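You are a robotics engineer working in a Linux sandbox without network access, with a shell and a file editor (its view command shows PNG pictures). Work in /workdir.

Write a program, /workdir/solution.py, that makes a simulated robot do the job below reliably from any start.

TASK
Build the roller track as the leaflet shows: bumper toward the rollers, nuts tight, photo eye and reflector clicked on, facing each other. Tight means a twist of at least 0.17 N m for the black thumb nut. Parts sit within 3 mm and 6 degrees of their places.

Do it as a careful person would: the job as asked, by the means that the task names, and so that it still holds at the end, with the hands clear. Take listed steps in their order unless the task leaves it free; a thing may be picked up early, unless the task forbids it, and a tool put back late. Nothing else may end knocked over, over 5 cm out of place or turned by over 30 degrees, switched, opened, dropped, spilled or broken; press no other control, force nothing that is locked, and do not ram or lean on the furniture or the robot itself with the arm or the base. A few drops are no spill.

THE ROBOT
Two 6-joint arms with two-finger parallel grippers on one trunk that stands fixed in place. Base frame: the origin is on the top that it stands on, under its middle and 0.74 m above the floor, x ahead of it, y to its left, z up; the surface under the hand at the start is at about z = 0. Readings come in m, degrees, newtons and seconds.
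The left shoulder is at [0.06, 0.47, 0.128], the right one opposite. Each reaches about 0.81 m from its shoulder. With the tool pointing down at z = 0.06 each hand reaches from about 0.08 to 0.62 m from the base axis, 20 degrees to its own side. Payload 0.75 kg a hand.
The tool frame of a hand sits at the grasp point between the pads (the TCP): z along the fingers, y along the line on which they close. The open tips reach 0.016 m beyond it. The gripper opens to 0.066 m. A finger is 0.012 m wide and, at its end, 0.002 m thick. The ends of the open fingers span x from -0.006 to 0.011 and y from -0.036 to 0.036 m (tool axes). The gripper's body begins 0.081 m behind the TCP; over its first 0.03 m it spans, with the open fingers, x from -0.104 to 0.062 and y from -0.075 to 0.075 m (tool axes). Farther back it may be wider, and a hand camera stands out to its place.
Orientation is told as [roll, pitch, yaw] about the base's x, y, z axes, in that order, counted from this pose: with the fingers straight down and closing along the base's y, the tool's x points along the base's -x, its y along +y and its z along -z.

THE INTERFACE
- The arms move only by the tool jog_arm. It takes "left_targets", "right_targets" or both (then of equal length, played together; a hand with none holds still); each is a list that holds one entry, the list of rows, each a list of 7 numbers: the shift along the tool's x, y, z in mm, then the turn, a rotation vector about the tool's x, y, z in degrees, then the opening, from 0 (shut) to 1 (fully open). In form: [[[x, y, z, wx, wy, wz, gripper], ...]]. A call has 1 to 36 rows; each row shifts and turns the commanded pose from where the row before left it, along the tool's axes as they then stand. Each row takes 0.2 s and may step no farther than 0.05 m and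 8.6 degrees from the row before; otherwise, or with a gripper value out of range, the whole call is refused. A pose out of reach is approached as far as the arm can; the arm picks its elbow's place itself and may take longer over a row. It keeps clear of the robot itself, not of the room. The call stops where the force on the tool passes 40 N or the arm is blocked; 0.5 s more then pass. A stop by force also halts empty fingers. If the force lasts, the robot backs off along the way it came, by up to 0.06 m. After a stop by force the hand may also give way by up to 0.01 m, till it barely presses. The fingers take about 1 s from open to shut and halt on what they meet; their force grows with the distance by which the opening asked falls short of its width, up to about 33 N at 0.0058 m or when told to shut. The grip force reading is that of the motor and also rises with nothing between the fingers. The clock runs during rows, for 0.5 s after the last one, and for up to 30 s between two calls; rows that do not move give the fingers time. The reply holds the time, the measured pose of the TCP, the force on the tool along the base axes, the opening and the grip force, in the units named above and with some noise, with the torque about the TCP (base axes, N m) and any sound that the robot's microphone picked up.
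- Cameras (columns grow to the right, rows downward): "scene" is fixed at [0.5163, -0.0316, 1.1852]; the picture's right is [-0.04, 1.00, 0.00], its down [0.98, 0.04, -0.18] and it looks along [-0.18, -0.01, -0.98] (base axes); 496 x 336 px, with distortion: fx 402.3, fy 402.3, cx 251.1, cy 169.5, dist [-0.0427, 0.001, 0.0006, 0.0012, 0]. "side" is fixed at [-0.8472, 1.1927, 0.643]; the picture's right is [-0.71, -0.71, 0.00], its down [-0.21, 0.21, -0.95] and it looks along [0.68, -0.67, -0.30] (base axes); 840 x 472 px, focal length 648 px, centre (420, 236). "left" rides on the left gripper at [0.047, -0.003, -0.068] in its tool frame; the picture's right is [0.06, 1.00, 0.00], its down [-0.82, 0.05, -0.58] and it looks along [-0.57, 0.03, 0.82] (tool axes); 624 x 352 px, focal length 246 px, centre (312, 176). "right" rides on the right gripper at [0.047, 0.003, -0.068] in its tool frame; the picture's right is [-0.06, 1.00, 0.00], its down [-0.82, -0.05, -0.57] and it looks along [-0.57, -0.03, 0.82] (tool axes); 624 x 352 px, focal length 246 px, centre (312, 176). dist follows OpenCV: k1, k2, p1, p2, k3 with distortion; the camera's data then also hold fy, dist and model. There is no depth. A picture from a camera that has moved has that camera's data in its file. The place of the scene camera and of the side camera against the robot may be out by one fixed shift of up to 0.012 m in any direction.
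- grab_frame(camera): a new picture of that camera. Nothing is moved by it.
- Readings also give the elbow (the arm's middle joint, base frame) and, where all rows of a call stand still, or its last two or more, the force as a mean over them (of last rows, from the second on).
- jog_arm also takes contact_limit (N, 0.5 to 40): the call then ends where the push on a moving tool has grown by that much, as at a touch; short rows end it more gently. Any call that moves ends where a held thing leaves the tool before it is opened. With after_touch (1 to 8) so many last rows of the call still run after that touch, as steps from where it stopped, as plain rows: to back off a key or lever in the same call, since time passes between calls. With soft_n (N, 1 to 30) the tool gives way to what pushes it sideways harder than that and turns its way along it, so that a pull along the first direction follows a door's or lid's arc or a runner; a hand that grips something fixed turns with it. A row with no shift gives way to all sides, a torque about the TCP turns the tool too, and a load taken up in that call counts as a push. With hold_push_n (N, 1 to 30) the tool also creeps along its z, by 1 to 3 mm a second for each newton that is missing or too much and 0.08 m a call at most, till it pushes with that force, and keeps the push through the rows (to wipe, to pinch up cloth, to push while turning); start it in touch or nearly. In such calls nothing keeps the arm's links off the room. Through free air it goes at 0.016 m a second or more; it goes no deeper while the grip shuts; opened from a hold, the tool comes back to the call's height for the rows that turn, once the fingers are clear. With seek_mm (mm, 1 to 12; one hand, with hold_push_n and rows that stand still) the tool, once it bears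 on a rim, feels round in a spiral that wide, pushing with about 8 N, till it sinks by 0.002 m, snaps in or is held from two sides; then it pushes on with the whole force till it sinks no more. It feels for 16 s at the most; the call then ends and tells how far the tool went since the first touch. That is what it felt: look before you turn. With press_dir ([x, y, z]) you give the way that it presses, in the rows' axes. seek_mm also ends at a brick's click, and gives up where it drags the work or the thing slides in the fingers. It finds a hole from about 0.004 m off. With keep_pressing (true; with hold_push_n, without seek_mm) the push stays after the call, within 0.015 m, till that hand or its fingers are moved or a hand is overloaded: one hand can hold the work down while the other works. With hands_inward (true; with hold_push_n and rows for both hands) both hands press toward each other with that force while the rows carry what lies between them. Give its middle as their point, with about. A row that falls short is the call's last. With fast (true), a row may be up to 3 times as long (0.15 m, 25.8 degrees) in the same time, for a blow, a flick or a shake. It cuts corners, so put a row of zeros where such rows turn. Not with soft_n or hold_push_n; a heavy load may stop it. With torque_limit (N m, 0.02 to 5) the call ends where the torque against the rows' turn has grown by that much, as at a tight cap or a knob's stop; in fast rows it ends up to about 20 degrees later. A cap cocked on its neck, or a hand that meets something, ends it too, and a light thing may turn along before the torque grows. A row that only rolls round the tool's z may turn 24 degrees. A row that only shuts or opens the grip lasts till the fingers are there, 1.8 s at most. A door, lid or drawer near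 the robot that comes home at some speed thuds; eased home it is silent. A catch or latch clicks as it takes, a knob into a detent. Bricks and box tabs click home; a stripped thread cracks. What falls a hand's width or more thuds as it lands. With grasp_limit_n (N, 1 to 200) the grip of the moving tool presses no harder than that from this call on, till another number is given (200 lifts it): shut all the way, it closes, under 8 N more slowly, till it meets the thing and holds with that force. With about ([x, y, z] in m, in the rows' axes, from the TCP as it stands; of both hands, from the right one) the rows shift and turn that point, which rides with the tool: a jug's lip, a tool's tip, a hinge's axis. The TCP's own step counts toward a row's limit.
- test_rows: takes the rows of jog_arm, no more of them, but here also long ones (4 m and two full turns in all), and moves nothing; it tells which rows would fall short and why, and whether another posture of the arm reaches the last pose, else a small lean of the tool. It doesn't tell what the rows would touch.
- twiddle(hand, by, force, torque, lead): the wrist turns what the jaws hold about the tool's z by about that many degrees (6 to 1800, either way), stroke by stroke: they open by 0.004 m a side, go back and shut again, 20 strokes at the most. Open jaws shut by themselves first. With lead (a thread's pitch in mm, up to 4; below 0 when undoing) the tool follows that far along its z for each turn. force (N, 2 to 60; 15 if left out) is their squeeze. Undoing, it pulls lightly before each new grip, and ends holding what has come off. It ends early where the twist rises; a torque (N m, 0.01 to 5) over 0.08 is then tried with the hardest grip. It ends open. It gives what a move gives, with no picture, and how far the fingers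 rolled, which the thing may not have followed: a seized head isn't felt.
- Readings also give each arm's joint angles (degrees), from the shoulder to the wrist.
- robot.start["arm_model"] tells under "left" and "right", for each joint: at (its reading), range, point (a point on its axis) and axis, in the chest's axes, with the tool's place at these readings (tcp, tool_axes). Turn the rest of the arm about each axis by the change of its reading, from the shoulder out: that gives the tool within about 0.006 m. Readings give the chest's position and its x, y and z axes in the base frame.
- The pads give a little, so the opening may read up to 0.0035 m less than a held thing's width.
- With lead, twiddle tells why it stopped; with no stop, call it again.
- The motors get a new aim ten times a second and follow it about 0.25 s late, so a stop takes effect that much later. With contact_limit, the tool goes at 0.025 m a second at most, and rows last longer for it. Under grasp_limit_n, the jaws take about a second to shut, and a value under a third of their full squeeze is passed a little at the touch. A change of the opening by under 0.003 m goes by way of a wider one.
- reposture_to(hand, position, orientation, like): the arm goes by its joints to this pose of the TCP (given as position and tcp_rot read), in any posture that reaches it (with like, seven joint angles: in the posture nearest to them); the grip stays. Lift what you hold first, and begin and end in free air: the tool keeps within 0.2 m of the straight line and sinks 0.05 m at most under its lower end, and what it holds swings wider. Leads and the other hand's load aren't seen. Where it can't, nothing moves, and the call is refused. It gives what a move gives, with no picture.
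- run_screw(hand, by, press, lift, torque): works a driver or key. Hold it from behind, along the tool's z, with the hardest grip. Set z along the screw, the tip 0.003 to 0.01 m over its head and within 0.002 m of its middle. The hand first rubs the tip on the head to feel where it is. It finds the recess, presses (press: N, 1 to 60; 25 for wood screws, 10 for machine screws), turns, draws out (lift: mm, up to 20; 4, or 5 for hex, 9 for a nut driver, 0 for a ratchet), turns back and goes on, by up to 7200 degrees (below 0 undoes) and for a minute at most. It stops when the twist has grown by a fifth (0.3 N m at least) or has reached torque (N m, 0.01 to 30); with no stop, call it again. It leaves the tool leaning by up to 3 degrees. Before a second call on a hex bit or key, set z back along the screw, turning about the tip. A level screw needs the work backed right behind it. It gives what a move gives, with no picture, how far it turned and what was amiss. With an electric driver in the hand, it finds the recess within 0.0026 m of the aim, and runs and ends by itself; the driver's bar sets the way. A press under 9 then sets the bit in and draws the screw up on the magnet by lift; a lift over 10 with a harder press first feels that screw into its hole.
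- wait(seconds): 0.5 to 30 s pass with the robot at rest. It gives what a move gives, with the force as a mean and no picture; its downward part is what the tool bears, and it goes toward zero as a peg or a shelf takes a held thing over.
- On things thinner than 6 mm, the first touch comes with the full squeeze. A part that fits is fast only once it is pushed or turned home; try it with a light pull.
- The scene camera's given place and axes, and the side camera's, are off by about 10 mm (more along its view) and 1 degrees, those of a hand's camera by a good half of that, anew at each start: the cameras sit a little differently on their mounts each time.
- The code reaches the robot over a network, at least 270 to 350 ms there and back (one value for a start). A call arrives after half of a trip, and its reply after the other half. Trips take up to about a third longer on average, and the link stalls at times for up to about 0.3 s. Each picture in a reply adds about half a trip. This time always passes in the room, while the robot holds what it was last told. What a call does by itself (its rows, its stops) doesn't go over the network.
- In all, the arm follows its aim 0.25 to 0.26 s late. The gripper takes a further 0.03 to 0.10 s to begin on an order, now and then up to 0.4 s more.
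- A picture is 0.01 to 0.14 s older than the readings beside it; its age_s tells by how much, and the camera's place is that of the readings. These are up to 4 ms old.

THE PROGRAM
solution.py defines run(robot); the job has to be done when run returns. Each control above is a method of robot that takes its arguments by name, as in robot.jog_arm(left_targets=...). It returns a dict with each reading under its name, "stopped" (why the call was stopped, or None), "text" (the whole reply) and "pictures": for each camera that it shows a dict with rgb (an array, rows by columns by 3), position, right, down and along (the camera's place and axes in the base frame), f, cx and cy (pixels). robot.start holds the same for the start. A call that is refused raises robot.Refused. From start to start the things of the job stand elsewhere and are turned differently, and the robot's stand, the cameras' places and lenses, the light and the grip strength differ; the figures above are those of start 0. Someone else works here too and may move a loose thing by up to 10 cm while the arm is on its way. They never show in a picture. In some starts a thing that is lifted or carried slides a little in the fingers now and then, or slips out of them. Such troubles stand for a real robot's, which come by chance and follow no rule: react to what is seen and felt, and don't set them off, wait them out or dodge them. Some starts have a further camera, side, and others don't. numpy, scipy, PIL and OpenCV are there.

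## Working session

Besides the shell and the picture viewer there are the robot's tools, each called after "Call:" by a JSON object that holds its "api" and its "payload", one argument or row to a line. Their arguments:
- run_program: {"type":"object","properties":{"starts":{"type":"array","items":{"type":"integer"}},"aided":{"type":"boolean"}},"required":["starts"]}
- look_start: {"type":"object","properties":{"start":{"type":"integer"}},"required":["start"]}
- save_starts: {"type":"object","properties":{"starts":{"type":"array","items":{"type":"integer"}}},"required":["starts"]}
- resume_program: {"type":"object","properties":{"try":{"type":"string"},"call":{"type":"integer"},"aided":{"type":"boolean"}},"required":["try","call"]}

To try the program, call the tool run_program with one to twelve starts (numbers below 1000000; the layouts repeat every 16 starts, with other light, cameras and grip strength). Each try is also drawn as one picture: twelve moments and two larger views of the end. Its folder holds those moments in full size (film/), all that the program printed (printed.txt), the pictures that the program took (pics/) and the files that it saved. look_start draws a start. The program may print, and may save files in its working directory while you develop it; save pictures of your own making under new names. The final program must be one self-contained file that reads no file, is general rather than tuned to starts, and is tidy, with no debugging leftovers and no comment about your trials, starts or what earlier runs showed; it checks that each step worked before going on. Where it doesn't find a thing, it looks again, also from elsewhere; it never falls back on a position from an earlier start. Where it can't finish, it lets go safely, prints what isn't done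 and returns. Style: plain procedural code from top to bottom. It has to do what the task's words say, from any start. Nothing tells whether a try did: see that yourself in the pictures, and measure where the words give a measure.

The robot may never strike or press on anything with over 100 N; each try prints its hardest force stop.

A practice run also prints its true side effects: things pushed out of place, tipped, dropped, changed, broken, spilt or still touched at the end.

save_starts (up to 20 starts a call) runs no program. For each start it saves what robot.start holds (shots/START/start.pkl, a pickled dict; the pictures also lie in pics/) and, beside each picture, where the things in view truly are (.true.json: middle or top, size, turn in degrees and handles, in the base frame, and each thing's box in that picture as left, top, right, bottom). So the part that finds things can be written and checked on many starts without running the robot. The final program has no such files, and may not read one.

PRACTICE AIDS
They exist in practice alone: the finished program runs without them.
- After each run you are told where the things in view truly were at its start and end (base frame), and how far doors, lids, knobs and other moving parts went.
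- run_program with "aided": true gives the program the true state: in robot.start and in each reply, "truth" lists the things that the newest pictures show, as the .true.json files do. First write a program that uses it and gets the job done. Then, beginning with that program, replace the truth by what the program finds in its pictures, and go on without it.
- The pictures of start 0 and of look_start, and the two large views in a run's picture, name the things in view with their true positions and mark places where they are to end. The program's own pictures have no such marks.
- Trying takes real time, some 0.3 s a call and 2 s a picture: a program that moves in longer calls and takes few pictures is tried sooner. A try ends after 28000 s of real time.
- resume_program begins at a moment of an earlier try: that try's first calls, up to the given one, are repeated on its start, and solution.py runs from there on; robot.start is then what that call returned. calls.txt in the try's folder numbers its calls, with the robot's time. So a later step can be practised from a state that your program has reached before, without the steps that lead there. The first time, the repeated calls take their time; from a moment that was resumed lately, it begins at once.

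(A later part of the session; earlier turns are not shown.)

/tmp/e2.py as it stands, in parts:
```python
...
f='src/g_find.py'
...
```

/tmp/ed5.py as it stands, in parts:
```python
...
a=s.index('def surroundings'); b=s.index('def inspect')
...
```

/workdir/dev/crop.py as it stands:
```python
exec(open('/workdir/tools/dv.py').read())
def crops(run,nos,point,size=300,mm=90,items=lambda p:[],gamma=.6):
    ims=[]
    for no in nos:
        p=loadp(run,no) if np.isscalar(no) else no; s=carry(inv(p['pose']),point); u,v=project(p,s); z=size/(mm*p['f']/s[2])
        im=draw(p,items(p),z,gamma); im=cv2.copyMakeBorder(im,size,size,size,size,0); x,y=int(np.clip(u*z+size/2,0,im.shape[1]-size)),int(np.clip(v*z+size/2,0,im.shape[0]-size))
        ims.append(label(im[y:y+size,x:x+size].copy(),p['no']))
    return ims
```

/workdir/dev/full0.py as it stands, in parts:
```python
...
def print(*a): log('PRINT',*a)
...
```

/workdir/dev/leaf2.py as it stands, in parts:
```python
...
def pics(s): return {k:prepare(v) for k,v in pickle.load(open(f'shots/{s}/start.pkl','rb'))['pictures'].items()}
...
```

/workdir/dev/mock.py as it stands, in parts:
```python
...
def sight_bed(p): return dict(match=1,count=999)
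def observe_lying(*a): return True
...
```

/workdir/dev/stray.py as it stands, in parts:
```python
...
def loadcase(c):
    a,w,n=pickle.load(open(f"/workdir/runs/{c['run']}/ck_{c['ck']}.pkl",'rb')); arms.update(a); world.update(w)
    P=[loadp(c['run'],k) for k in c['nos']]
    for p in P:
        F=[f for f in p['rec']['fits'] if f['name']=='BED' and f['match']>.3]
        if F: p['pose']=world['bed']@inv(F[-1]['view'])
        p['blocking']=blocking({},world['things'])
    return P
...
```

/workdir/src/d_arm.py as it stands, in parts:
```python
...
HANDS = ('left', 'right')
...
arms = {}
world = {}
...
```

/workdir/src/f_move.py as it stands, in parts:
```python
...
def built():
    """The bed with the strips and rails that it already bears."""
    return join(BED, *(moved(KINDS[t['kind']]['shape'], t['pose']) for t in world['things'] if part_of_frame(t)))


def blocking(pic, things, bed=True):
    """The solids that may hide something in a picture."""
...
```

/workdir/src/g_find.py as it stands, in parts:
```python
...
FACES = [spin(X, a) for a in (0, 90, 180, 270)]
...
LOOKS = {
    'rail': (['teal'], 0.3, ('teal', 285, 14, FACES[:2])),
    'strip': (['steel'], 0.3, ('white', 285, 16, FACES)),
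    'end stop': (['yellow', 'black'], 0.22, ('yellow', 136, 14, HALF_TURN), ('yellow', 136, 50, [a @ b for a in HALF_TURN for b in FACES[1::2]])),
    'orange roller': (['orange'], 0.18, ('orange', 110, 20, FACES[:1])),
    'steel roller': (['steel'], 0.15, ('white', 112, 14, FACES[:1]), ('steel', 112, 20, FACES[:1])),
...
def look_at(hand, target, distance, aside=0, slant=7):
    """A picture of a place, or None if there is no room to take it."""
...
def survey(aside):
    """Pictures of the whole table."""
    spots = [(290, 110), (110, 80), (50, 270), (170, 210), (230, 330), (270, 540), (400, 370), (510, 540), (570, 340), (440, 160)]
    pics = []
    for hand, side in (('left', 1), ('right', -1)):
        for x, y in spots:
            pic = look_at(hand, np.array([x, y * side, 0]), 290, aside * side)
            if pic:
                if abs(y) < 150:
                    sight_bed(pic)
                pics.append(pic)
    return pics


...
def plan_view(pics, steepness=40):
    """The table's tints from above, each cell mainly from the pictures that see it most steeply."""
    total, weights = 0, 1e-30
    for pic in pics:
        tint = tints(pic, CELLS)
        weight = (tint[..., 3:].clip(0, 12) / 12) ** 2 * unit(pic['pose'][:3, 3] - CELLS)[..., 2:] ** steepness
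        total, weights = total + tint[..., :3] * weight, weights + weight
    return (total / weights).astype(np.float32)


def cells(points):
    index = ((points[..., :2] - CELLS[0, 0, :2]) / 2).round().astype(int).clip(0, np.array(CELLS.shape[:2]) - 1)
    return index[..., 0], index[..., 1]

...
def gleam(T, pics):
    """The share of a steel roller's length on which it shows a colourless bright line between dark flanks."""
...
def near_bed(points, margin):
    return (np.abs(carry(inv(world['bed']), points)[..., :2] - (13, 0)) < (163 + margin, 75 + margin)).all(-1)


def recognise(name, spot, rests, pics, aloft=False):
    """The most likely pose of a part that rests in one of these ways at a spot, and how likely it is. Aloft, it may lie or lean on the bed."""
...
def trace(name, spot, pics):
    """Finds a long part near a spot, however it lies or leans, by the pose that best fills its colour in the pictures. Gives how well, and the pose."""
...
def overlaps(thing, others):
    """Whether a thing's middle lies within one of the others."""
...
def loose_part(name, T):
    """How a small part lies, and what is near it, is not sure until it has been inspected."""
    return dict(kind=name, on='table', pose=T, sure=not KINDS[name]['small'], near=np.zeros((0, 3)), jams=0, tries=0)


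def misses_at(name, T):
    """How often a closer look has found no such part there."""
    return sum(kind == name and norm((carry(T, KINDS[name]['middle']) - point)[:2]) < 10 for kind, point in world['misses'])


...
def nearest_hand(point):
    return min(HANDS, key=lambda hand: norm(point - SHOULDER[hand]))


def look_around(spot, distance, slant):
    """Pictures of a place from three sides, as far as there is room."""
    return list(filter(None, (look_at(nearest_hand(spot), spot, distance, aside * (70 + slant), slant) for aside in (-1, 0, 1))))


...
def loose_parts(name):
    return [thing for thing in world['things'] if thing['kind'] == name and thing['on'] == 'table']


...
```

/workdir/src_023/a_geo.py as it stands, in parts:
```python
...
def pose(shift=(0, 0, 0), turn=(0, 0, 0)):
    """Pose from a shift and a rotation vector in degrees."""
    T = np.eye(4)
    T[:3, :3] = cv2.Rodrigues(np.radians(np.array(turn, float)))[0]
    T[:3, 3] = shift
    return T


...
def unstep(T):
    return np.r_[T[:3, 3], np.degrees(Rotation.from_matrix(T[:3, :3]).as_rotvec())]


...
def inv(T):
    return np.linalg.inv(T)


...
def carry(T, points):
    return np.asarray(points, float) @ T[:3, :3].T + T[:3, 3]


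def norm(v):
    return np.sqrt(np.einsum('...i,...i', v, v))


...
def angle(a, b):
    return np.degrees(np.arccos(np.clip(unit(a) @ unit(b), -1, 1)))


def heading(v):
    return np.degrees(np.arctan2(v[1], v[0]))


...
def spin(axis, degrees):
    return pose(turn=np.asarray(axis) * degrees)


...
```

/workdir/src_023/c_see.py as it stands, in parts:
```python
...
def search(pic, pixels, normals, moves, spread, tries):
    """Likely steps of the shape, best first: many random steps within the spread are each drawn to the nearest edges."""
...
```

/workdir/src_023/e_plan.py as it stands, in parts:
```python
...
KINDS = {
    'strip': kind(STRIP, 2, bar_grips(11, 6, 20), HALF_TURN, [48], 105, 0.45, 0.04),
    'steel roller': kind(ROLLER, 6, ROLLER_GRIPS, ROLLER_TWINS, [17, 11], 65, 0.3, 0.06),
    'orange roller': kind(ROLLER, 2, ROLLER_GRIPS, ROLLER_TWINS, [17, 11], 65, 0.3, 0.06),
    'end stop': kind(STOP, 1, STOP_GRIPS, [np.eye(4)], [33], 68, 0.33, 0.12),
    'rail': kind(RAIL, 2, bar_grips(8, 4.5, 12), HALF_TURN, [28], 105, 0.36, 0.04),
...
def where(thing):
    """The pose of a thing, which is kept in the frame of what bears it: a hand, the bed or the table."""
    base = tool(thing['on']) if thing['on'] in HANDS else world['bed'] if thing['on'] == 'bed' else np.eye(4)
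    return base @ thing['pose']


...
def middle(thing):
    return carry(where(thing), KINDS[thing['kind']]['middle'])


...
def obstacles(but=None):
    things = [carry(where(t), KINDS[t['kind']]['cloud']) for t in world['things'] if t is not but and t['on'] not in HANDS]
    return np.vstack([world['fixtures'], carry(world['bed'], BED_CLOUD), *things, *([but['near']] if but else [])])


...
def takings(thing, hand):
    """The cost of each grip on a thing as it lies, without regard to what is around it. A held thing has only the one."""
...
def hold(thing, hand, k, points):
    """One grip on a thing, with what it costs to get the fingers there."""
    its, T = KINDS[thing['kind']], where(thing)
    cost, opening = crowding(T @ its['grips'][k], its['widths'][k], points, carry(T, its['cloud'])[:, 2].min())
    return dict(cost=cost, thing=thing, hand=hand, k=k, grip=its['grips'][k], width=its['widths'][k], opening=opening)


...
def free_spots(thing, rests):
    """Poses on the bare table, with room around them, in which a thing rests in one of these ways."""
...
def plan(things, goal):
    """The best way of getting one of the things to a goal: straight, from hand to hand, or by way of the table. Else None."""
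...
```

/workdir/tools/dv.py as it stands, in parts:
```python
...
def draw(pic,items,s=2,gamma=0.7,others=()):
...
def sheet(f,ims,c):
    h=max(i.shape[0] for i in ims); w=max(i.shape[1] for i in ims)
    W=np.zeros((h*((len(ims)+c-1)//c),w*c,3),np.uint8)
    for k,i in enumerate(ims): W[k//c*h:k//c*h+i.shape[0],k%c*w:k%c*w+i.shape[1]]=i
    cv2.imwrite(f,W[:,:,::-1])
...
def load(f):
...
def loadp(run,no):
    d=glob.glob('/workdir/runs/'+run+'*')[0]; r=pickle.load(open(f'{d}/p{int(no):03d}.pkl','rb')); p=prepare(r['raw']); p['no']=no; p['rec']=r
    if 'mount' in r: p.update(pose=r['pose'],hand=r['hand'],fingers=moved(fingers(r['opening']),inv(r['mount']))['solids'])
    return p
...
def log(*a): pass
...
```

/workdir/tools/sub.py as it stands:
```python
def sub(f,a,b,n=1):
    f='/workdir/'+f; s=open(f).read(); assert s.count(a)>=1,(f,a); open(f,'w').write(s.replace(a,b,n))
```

View /workdir/v/a.png

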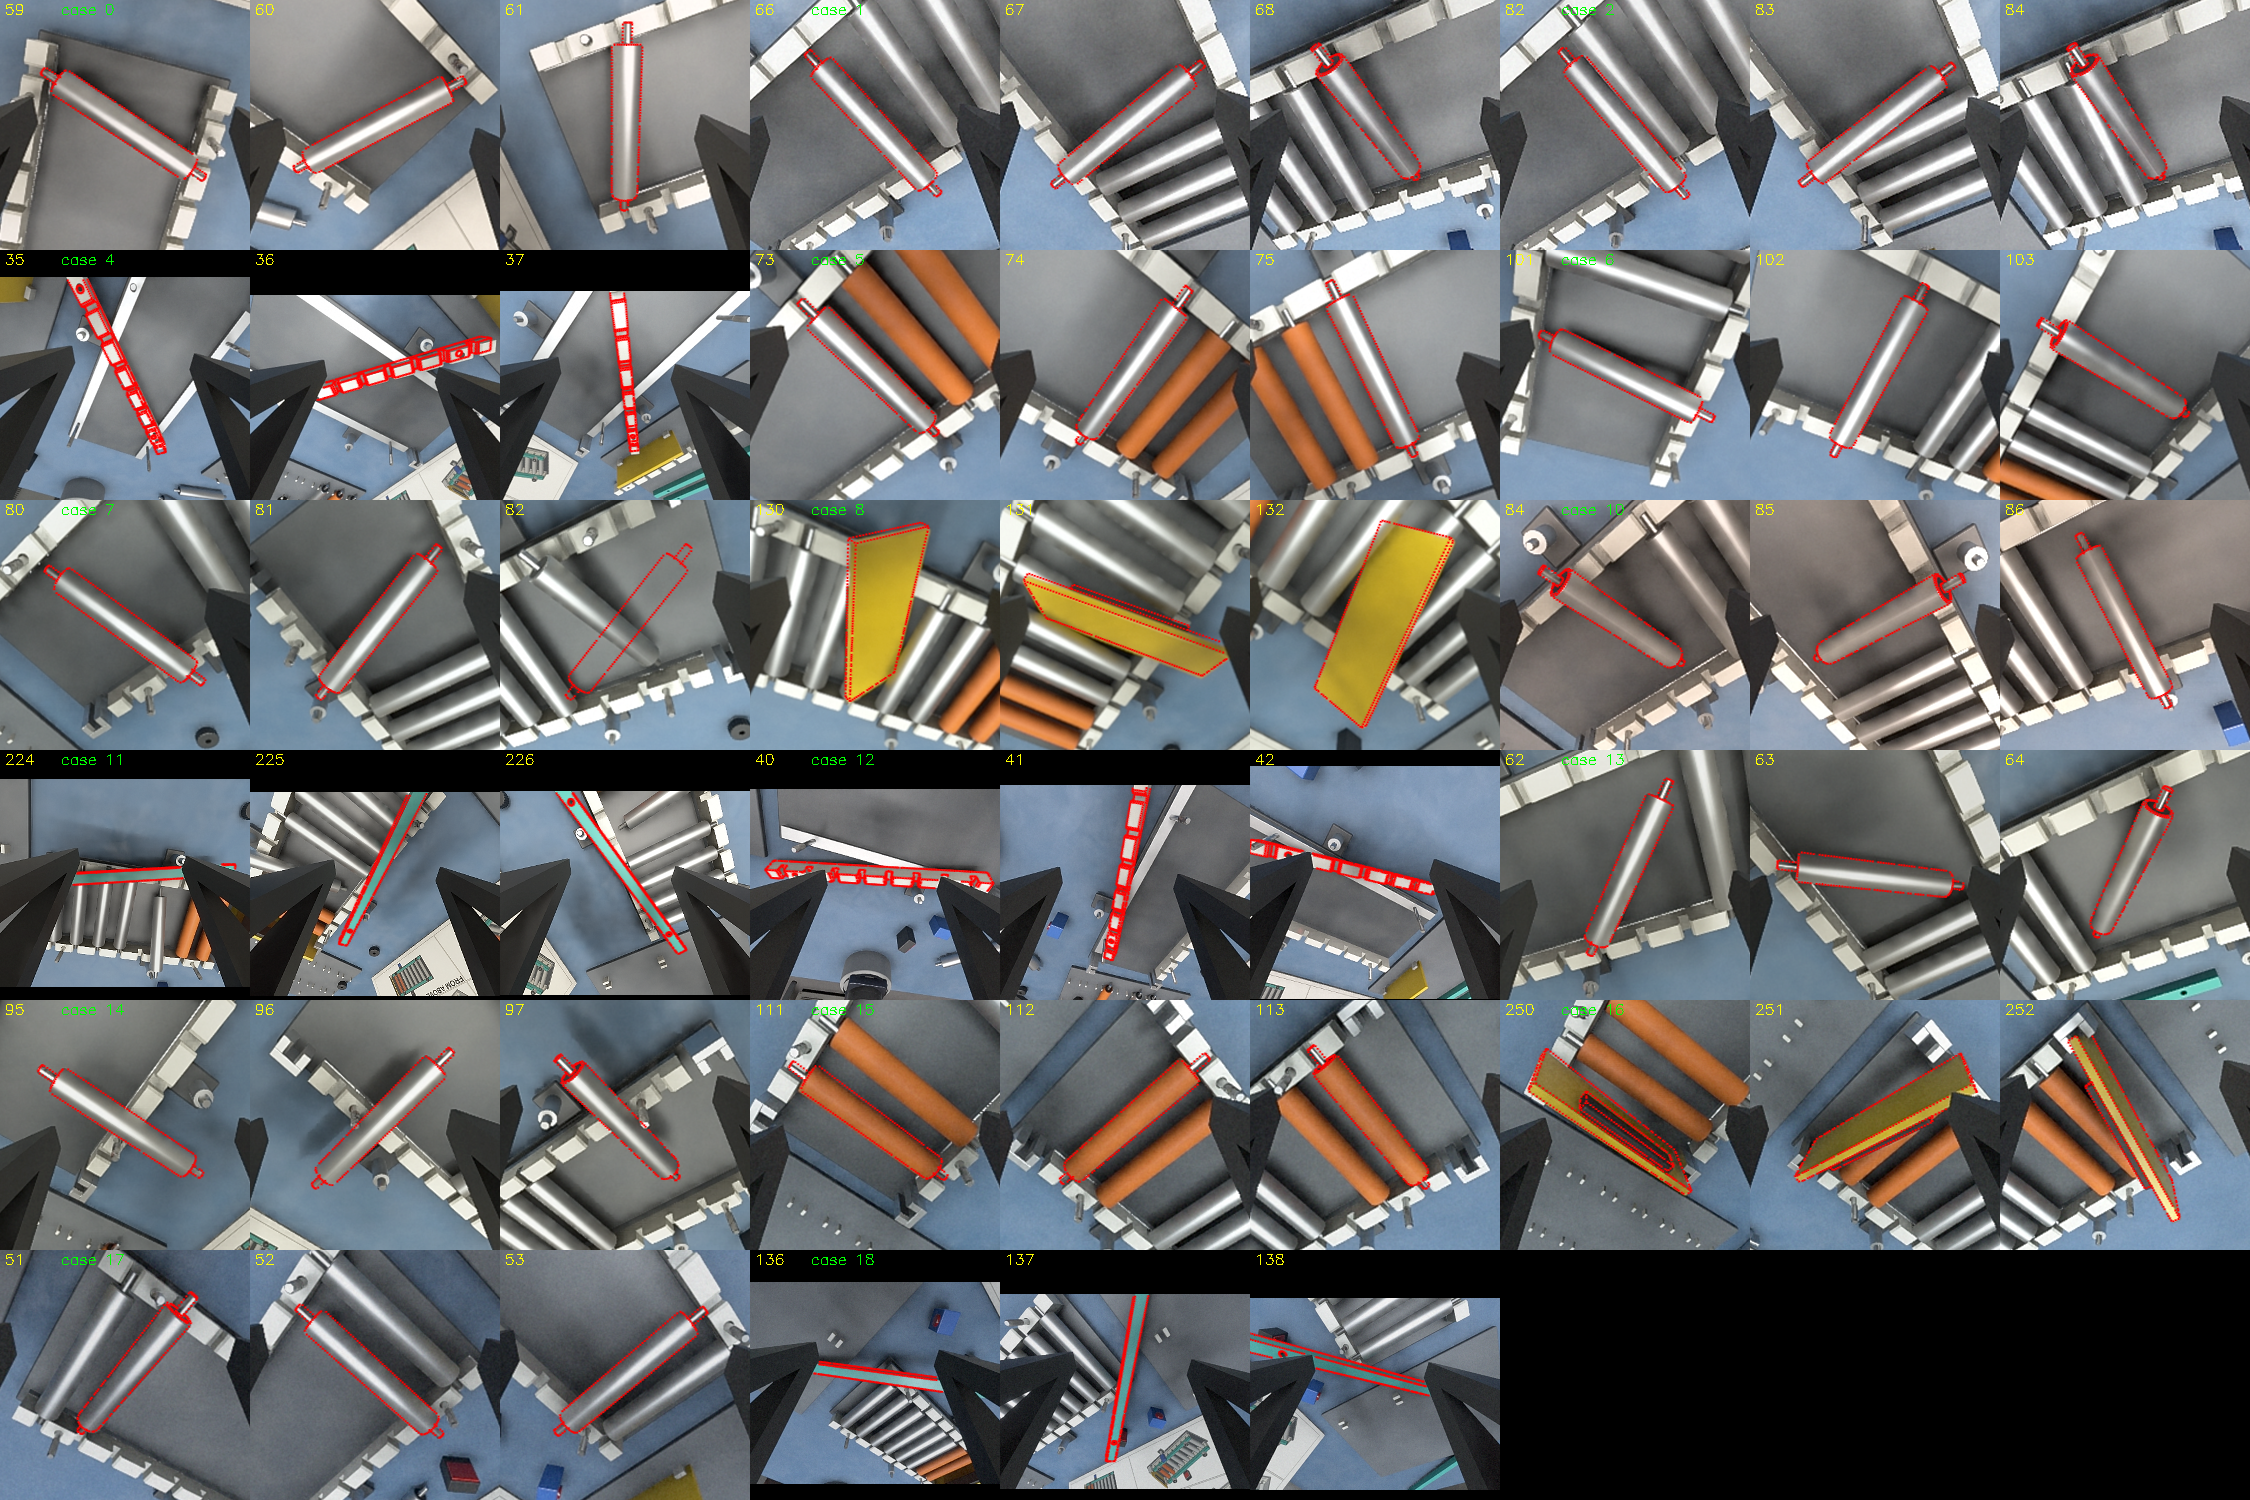

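```bash
cd /workdir && grep -h "^\[25[4-9] \|^\[26[0-2] " runs/023_start87/log.txt | cut -c1-220; awk '$1>=256 && $1<=262' runs/023_start87/moves.txt | cut -c1-260; cat > /tmp/t.py <<'E'
exec(open('/workdir/dev/stray.py').read())
c=pickle.load(open('dev/strays.pkl','rb'))[7]; P=loadcase(c)
print([p['rec']['raw'].get('age_s') for p in P])
sheet('v/a.png',[draw(p,[(built(),world['bed'])],1.2,.8) for p in P],3)
E
python /tmp/t.py
```

```text
[254 549s] PRINT fit the steel roller: the steel roller slipped out of the fingers
[262 569s]   p82 BED m0.53 n1170 [ 0.28 -0.9   0.66 -0.06 -0.06 -0.01] sd [0.2 0.2 0.4 0.4 0.2 0.1] 0.0s
[262 569s]   p82 BED m0.33 n1180 [ 0.09  0.11  0.09  0.02 -0.01  0.04] sd [0.3 0.4 0.8 0.5 0.4 0.2] 0.0s
[262 569s]   p82 BED m0.28 n1544 [-0.05  0.11 -0.08 -0.02 -0.02 -0.03] sd [0.3 0.5 0.8 0.5 0.3 0.2] 0.0s
[262 569s] STRAY steel roller [272. -38.] 13.846153846153847 True (np.float64(0.11), array([271.8 , -43.46,  25.4 ]), array([-0.09, -0.01,  1.  ]))
257 558.6 right follow<travel 19 0 -1.556 -19.765 99.699 3.15 100.116 -2.506 -1.281 -20.35 98.658 3.064 100.338 -2.066 66.848 37.891 54.753 7.891 85.352 99.715 66.825 37.696 56.573 8.083 84.791 99.128 -0.246 0.096 0.039 -0.01 -0.041 -0.279 -6.2 -13.0 -5.4
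259 563.8 right follow<travel 19 0 66.913 37.72 56.492 7.992 84.873 99.344 66.904 37.841 54.876 7.89 85.298 99.7 63.639 29.092 67.461 2.943 86.942 -1.163 63.507 30.525 67.807 3.043 86.81 -0.861 0.14 -0.218 0.373 0.042 -0.116 -0.097 7.2 13.9 0.7
261 569.2 right follow<travel 20 0 63.61 30.587 67.703 2.948 86.869 -0.702 63.624 29.096 67.45 2.94 86.951 -1.155 60.034 36.571 57.103 -1.939 83.819 -102.757 59.874 36.69 58.36 -1.685 83.751 -102.673 -0.059 -0.004 0.014 -0.027 0.101 0.133 -7.3 -12.8 -4.0
[0.035, 0.027, 0.05]
```

View /workdir/v/a.png

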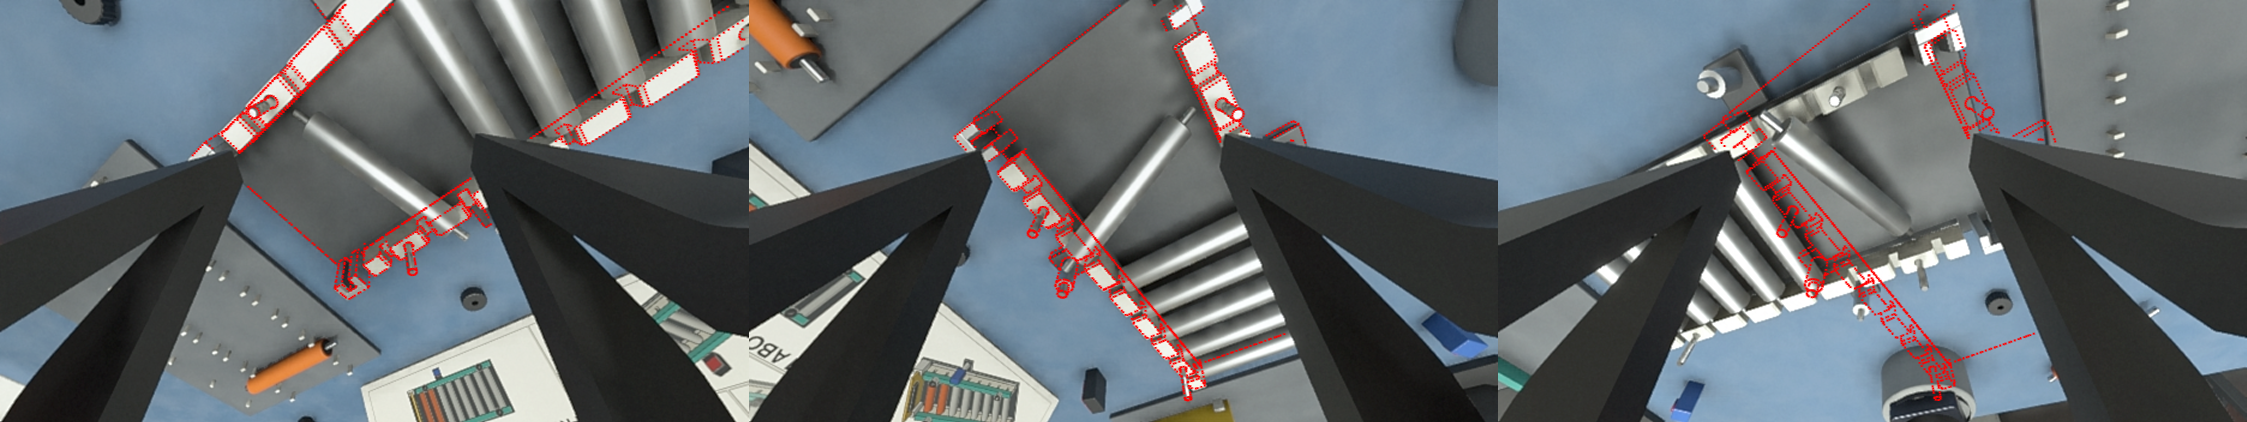

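```bash
cd /workdir && python - <<'E'
exec(open('tools/sub.py').read())
sub('src/g_find.py','''    return list(filter(None, (look_at(nearest_hand(spot), spot, distance, aside * (70 + slant), slant) for aside in (-1, 0, 1))))
''','''    pics = []
    for pic in filter(None, (look_at(nearest_hand(spot), spot, distance, aside * (70 + slant), slant) for aside in (-1, 0, 1))):
        if near_bed(spot, 30):
            sight_bed(pic)
        pics.append(pic)
    return pics
''')
sub('src/g_find.py','''        for pic in pics:
            if aloft:
                sight_bed(pic)
            pic['blocking'] = blocking(pic, world['things'])
        fits = [recognise(name, spot, rests, pics, aloft) for *_, rests in LOOKS[name][2 if name == 'end stop' else -1:]]
        log('STRAY', name, spot[:2, 3], heading(spot[:3, 0]), aloft, *((round(score, 2), carry(T, KINDS[name]['middle']), T[2, :3]) for score, T in fits))
        found += [(score * 0.7 ** misses_at(name, T), T) for score, T in fits if not overlaps(loose_part(name, T), world['things'])]
        if found and max(score for score, _ in found) > 0.36:
            break
''','''        for pic in pics:
            pic['blocking'] = blocking(pic, world['things'])
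        score, T = recognise(name, spot, LOOKS[name][-1][-1], pics, aloft) if KINDS[name]['small'] or not pics else trace(name, spot, pics)
        log('STRAY', name, spot[:2, 3], heading(spot[:3, 0]), aloft, round(score, 2), carry(T, KINDS[name]['middle']), T[2, :3])
        if not overlaps(loose_part(name, T), world['things']):
            found.append((score * 0.7 ** misses_at(name, T), T))
            if found[-1][0] > 0.3:
                break
''')
sub('dev/stray.py',"        if F: p['pose']=world['bed']@inv(F[-1]['view'])\n","")
E
cat > dev/tmp.py <<'E'
exec(open('/workdir/dev/stray.py').read()); exec(open('/workdir/dev/crop.py').read().split('\n',1)[1])
C=pickle.load(open('dev/strays.pkl','rb')); ims=[]
for i,c in enumerate(C):
    n=c['name']; its=KINDS[n]; P=loadcase(c)
    if its['small']:
        s,T=recognise(n,c['spot'],LOOKS[n][-1][-1],P,True); print(i,n,s,carry(T,its['middle']),T[2,:3])
        ims+=crops(c['run'],P,carry(T,its['middle']),250,100,lambda p:[(its['shape'],T)],gamma=.8); continue
    s,T=trace(n,c['spot'],P); d='/workdir/runs/'+c['run']
    L=[l for l in open(d+'/log.txt') if l[0]=='[' and int(l[1:].split()[0])>=c['call'] and 'PLAN' in l]
    if not L: continue
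    mid=np.array(re.search(r'(False|True) \[([^\]]*)\]',L[0]).group(2).split(),float); n0=int(L[0][1:].split()[0])
    if norm(mid-carry(T,its['middle']))>45: print(i,n,f'{s:.2f}'); continue
    for k in range(c['nos'][-1],c['nos'][-1]+20):
        if os.path.exists(f'{d}/p{k:03d}.pkl') and pickle.load(open(f'{d}/p{k:03d}.pkl','rb'))['call']>n0: break
    p=loadp(c['run'],k); th=loose_part(n,T); world['things'].append(th); F=[]; _m=match
    def match(*a): F.append(_m(*a)); return F[-1]
    seen=observe_lying(th,p); match=_m
    print(i,n,f'{s:.2f}',seen,[round(f['match'],2) for f in F],unstep(inv(T)@th['pose']),round(gleam(th['pose'],[p]),2))
    ims+=crops(c['run'],[p],carry(T,its['middle']),250,200,lambda p:[(its['shape'],th['pose'])],gamma=.8)
sheet('v/a.png',ims,6)
E
python dev/tmp.py
```

```text
0 steel roller 0.48 True [0.58, 0.58, 0.57, 0.29, 0.36, 0.2, 0.31] [ 0.3   0.05 -0.93  0.    0.12  0.04] 0.98
1 steel roller 0.47 True [0.52, 0.53, 0.36, 0.2, 0.2, 0.17, 0.14] [-0.99  0.52  0.31  0.01  0.08  0.54] 0.95
2 steel roller 0.42
3 reflector 0.2590251821141222 [312.36 -44.64  44.68] [-0.96  0.08 -0.26]
4 strip 0.32 True [0.73, 0.47, 0.62, 0.41, 0.46, 0.42, 0.48, 0.42, 0.51, 0.38, 0.51, 0.43, 0.54] [ 1.06 -0.98  3.61  0.36 -4.88 -0.46] 0.75
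5 steel roller 0.54 True [0.57, 0.51, 0.53, 0.41, 0.52, 0.29, 0.35] [-0.09  0.89 -1.09  0.   -0.24  0.06] 0.98
6 steel roller 0.44 True [0.6, 0.6, 0.46, 0.27, 0.39, 0.15, 0.35] [-0.33  1.54 -0.77 -0.   -0.23  0.11] 0.98
7 steel roller 0.49 True [0.5, 0.46, 0.38, 0.21, 0.23, 0.1, 0.15] [-1.42  1.25 -0.82  0.02 -0.55  0.41] 0.71
8 end stop 0.53 True [0.58, 0.55, 0.57, 0.4, 0.43, 0.41, 0.29] [-0.29 -3.13  1.87 -0.75  0.44 -0.56] 0.06
9 nut 0.4772161917980849 [363.59 132.01   6.76] [ 0.1   0.04 -0.99]
10 steel roller 0.33 True [0.49, 0.49, 0.49, 0.26, 0.31, 0.2, 0.2] [-0.17 -0.27 -0.61 -0.    0.49 -0.52] 0.98
11 rail 0.45
12 strip 0.27
13 steel roller 0.54 True [0.61, 0.6, 0.61, 0.38, 0.38, 0.16, 0.3] [-0.63  0.34  0.46 -0.    0.22 -0.22] 0.98
14 steel roller 0.39
15 orange roller 0.50 False [0.0, 0.0, 0.0, 0.16, 0.0, 0.13, 0.0] [ 0. -0.  0.  0.  0. -0.] 0.5
16 end stop 0.26 False [0.0, 0.0, 0.0, 0.0, 0.0, 0.0, 0.0] [ 0.  0.  0. -0. -0.  0.] 0.5
17 steel roller 0.47 True [0.4, 0.34, 0.34, 0.22, 0.24, 0.13, 0.22] [-0.09 -0.58 -1.33  0.    0.07 -0.25] 0.98
18 rail 0.43
```

View /workdir/v/a.png

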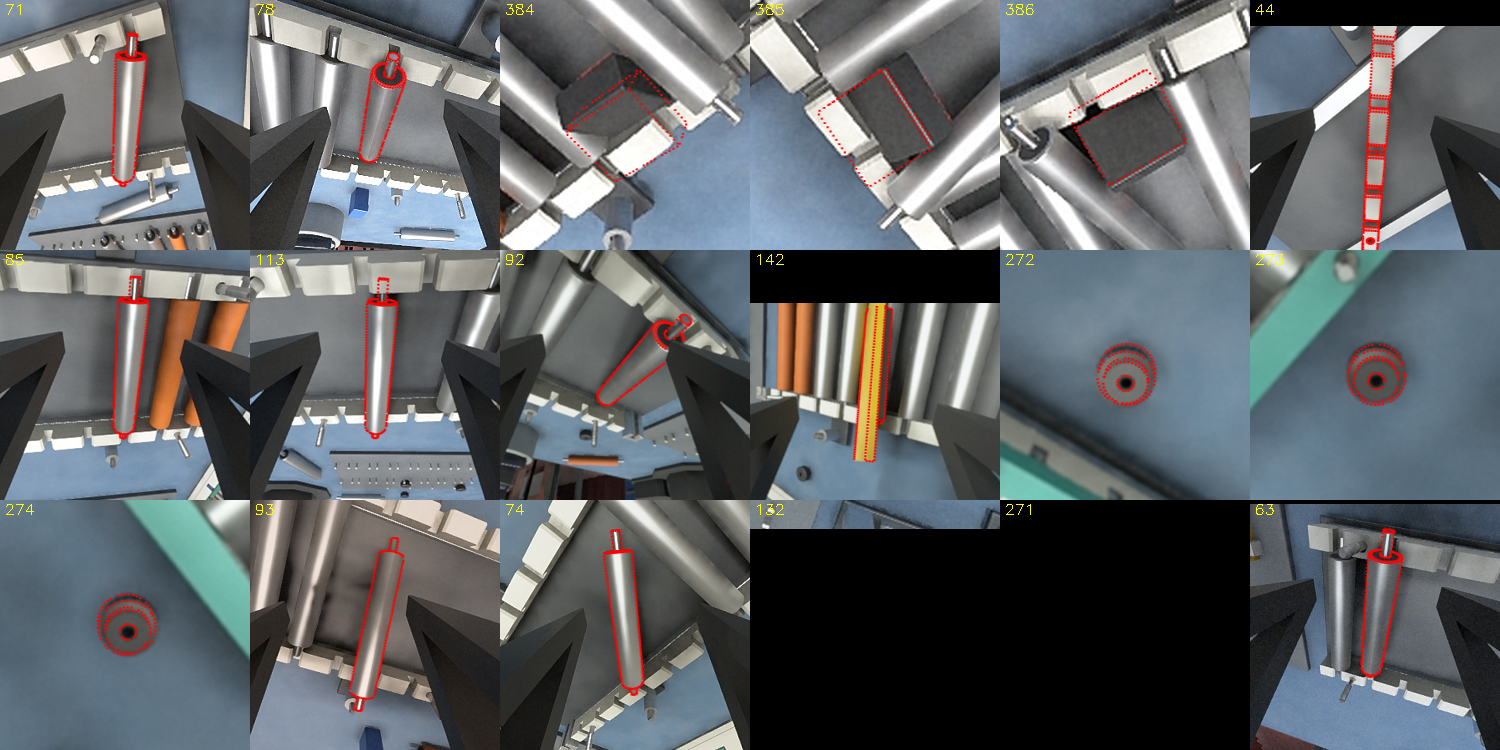

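```bash
cd /workdir && grep -n "CHECKPOINT\|=====\|PLAN\|does not sit\|result" runs/023_start34/log.txt | sed -n '/1344s/,$p' | head -3; grep -h "CHECKPOINT\|=====\|PLAN nut\|does not sit" runs/023_start34/log.txt | tail -24 | cut -c1-200; cat > /tmp/t.py <<'E'
exec(open('/workdir/tools/dv.py').read())
a,w,n=pickle.load(open('runs/023_start34/ck_17.pkl','rb')); arms.update(a); world.update(w)
for t in loose_parts('nut'):
    t['tries']=0; print(middle(t),carry(inv(world['bed']),middle(t)),t['pose'][2,:3],len(t['near']))
    pts=obstacles(t); its=KINDS['nut']
    for h in HANDS:
        tk=takings(t,h); ks=[k for k in np.argsort(tk) if tk[k]<25]
        c=np.array([hold(t,h,k,pts)['cost'] for k in ks]); lean=np.array([angle((where(t)@its['grips'][k])[:3,2],-Z) for k in ks])
        for L in (0,10,20,30,40,50): 
            m=np.abs(lean-L)<4
            if m.any(): print(h,L,(tk[ks]+c)[m].min())
    print(len(free_spots(t,FACES+[spin(Y,-90)])))
    t0=time.process_time(); print(plan([t],world['bed']@pose((105,65,50.1))),time.process_time()-t0)
E
python /tmp/t.py
```

```text
[480 1214s] ===== fit the rail cpu 92
[505 1273s] CHECKPOINT 13
[505 1273s] ===== fit the rail cpu 94
[526 1319s] CHECKPOINT 14
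[526 1319s] ===== fit the nut cpu 96
[555 1421s] PLAN nut right 0.41297243857745874 False False [ 268.06 -461.77    6.4 ] lean 10.000030724331086 x 4.972913460407404
[577 1498s] PLAN nut right 0.531544094277483 False False [ 311.63 -369.62   14.4 ] lean 10.000004078716008 x 3.152448348504023e-16
[682 1690s] CHECKPOINT 15
[682 1690s] ===== fit the nut cpu 112
[684 1698s] PLAN nut right 0.6037662469010125 False False [ 157.4 -316.    14.4] lean 10.000079824911248 x 3.152448348504023e-16
[707 1753s] PRINT fit the nut: the nut does not sit in its place
[707 1753s] PLAN nut left 0.8686862957841868 False False [190.27 -13.64  56.36] lean 2.8768510640532448 x -0.8282209443264104
[802 1931s] CHECKPOINT 16
[802 1931s] ===== fit the nut cpu 127
[804 1935s] PLAN nut right 2.9266634993210436 False False [ 184.19 -381.69   14.4 ] lean 40.00000898480501 x 6.960334698562854
[897 2124s] CHECKPOINT 17
[897 2124s] ===== fit the nut cpu 131
[1027 2881s] CHECKPOINT 18
[1027 2881s] ===== fit the reflector cpu 628
[1063 2974s] CHECKPOINT 19
[1063 2974s] ===== fit the photo eye cpu 635
[1089 3041s] CHECKPOINT 20
[1089 3041s] ===== take the hands away cpu 637
[1090 3048s] CHECKPOINT 21
[ 328.94 -123.59    6.4 ] [-37.57 177.5    6.4 ] [-0. -0. -1.] 0
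left 20 13.224731908999992
left 30 inf
left 40 inf
left 50 inf
right 0 6.951091472880453
right 10 9.159812788856053
right 20 11.195184417230312
right 30 inf
right 40 inf
right 50 inf
720
None 43.594040011999994
```

```bash
cd /workdir && cat > /tmp/t.py <<'E'
exec(open('/workdir/tools/dv.py').read())
a,w,n=pickle.load(open('runs/023_start34/ck_17.pkl','rb')); arms.update(a); world.update(w)
t=loose_parts('nut')[0]; t['tries']=0; pts=obstacles(t); d=norm(pts-middle(t)); print(d.min(),pts[d.argmin()], [(x['kind'],middle(x).round()) for x in world['things'] if x['on']=='table'], len(world['bad_grips']))
its=KINDS['nut']; tk=takings(t,'right')
for k in np.argsort(tk)[:400:25]:
    T=where(t)@its['grips'][k]; print(k,round(tk[k],1),round(its['fees'][k],1),round(angle(T[:3,2],-Z)),carry(T,16*Z).round(1),hold(t,'right',k,pts)['cost'])
E
python /tmp/t.py
```

```text
94.83405732565554 [263.58 -54.89   5.37] [('photo eye', array([106., 244.,   9.])), ('reflector', array([412., 200.,  19.])), ('nut', array([ 329., -124.,    6.]))] 1
0 2.4 2.4 0 [ 325.7 -123.6   -0.2] 4.551121553870579
503 2.4 2.4 10 [ 332.7 -124.6    0.4] 7.234648156174328
107 2.4 2.4 10 [ 325.5 -121.6    0.4] 7.234667367795495
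506 2.5 2.4 20 [ 330.2 -124.3   -1. ] 8.735959291823665
610 2.6 2.4 20 [ 331.2 -127.5    1.2] inf
4 2.6 2.4 40 [ 329.4 -123.6   -1.2] inf
862 2.9 2.4 20 [ 324.6 -124.8    1.2] inf
833 3.9 2.4 50 [ 330.3 -123.2   -1. ] inf
32 5.5 2.4 40 [ 323.6 -123.6    2.9] inf
58 inf 0.5 140 [ 328.5 -123.5    9.8] inf
819 inf 2.4 90 [ 325.  -125.9    7.5] inf
840 inf 1.1 120 [ 334.2 -122.2    3.8] inf
277 inf 1.5 110 [ 329.7 -120.6    8.8] inf
303 inf 0.3 150 [ 326.4 -127.9    6.6] inf
312 inf 1.1 120 [ 330.1 -121.6    9.3] inf
293 inf 2.4 50 [ 328.2 -124.8   -1. ] inf
```

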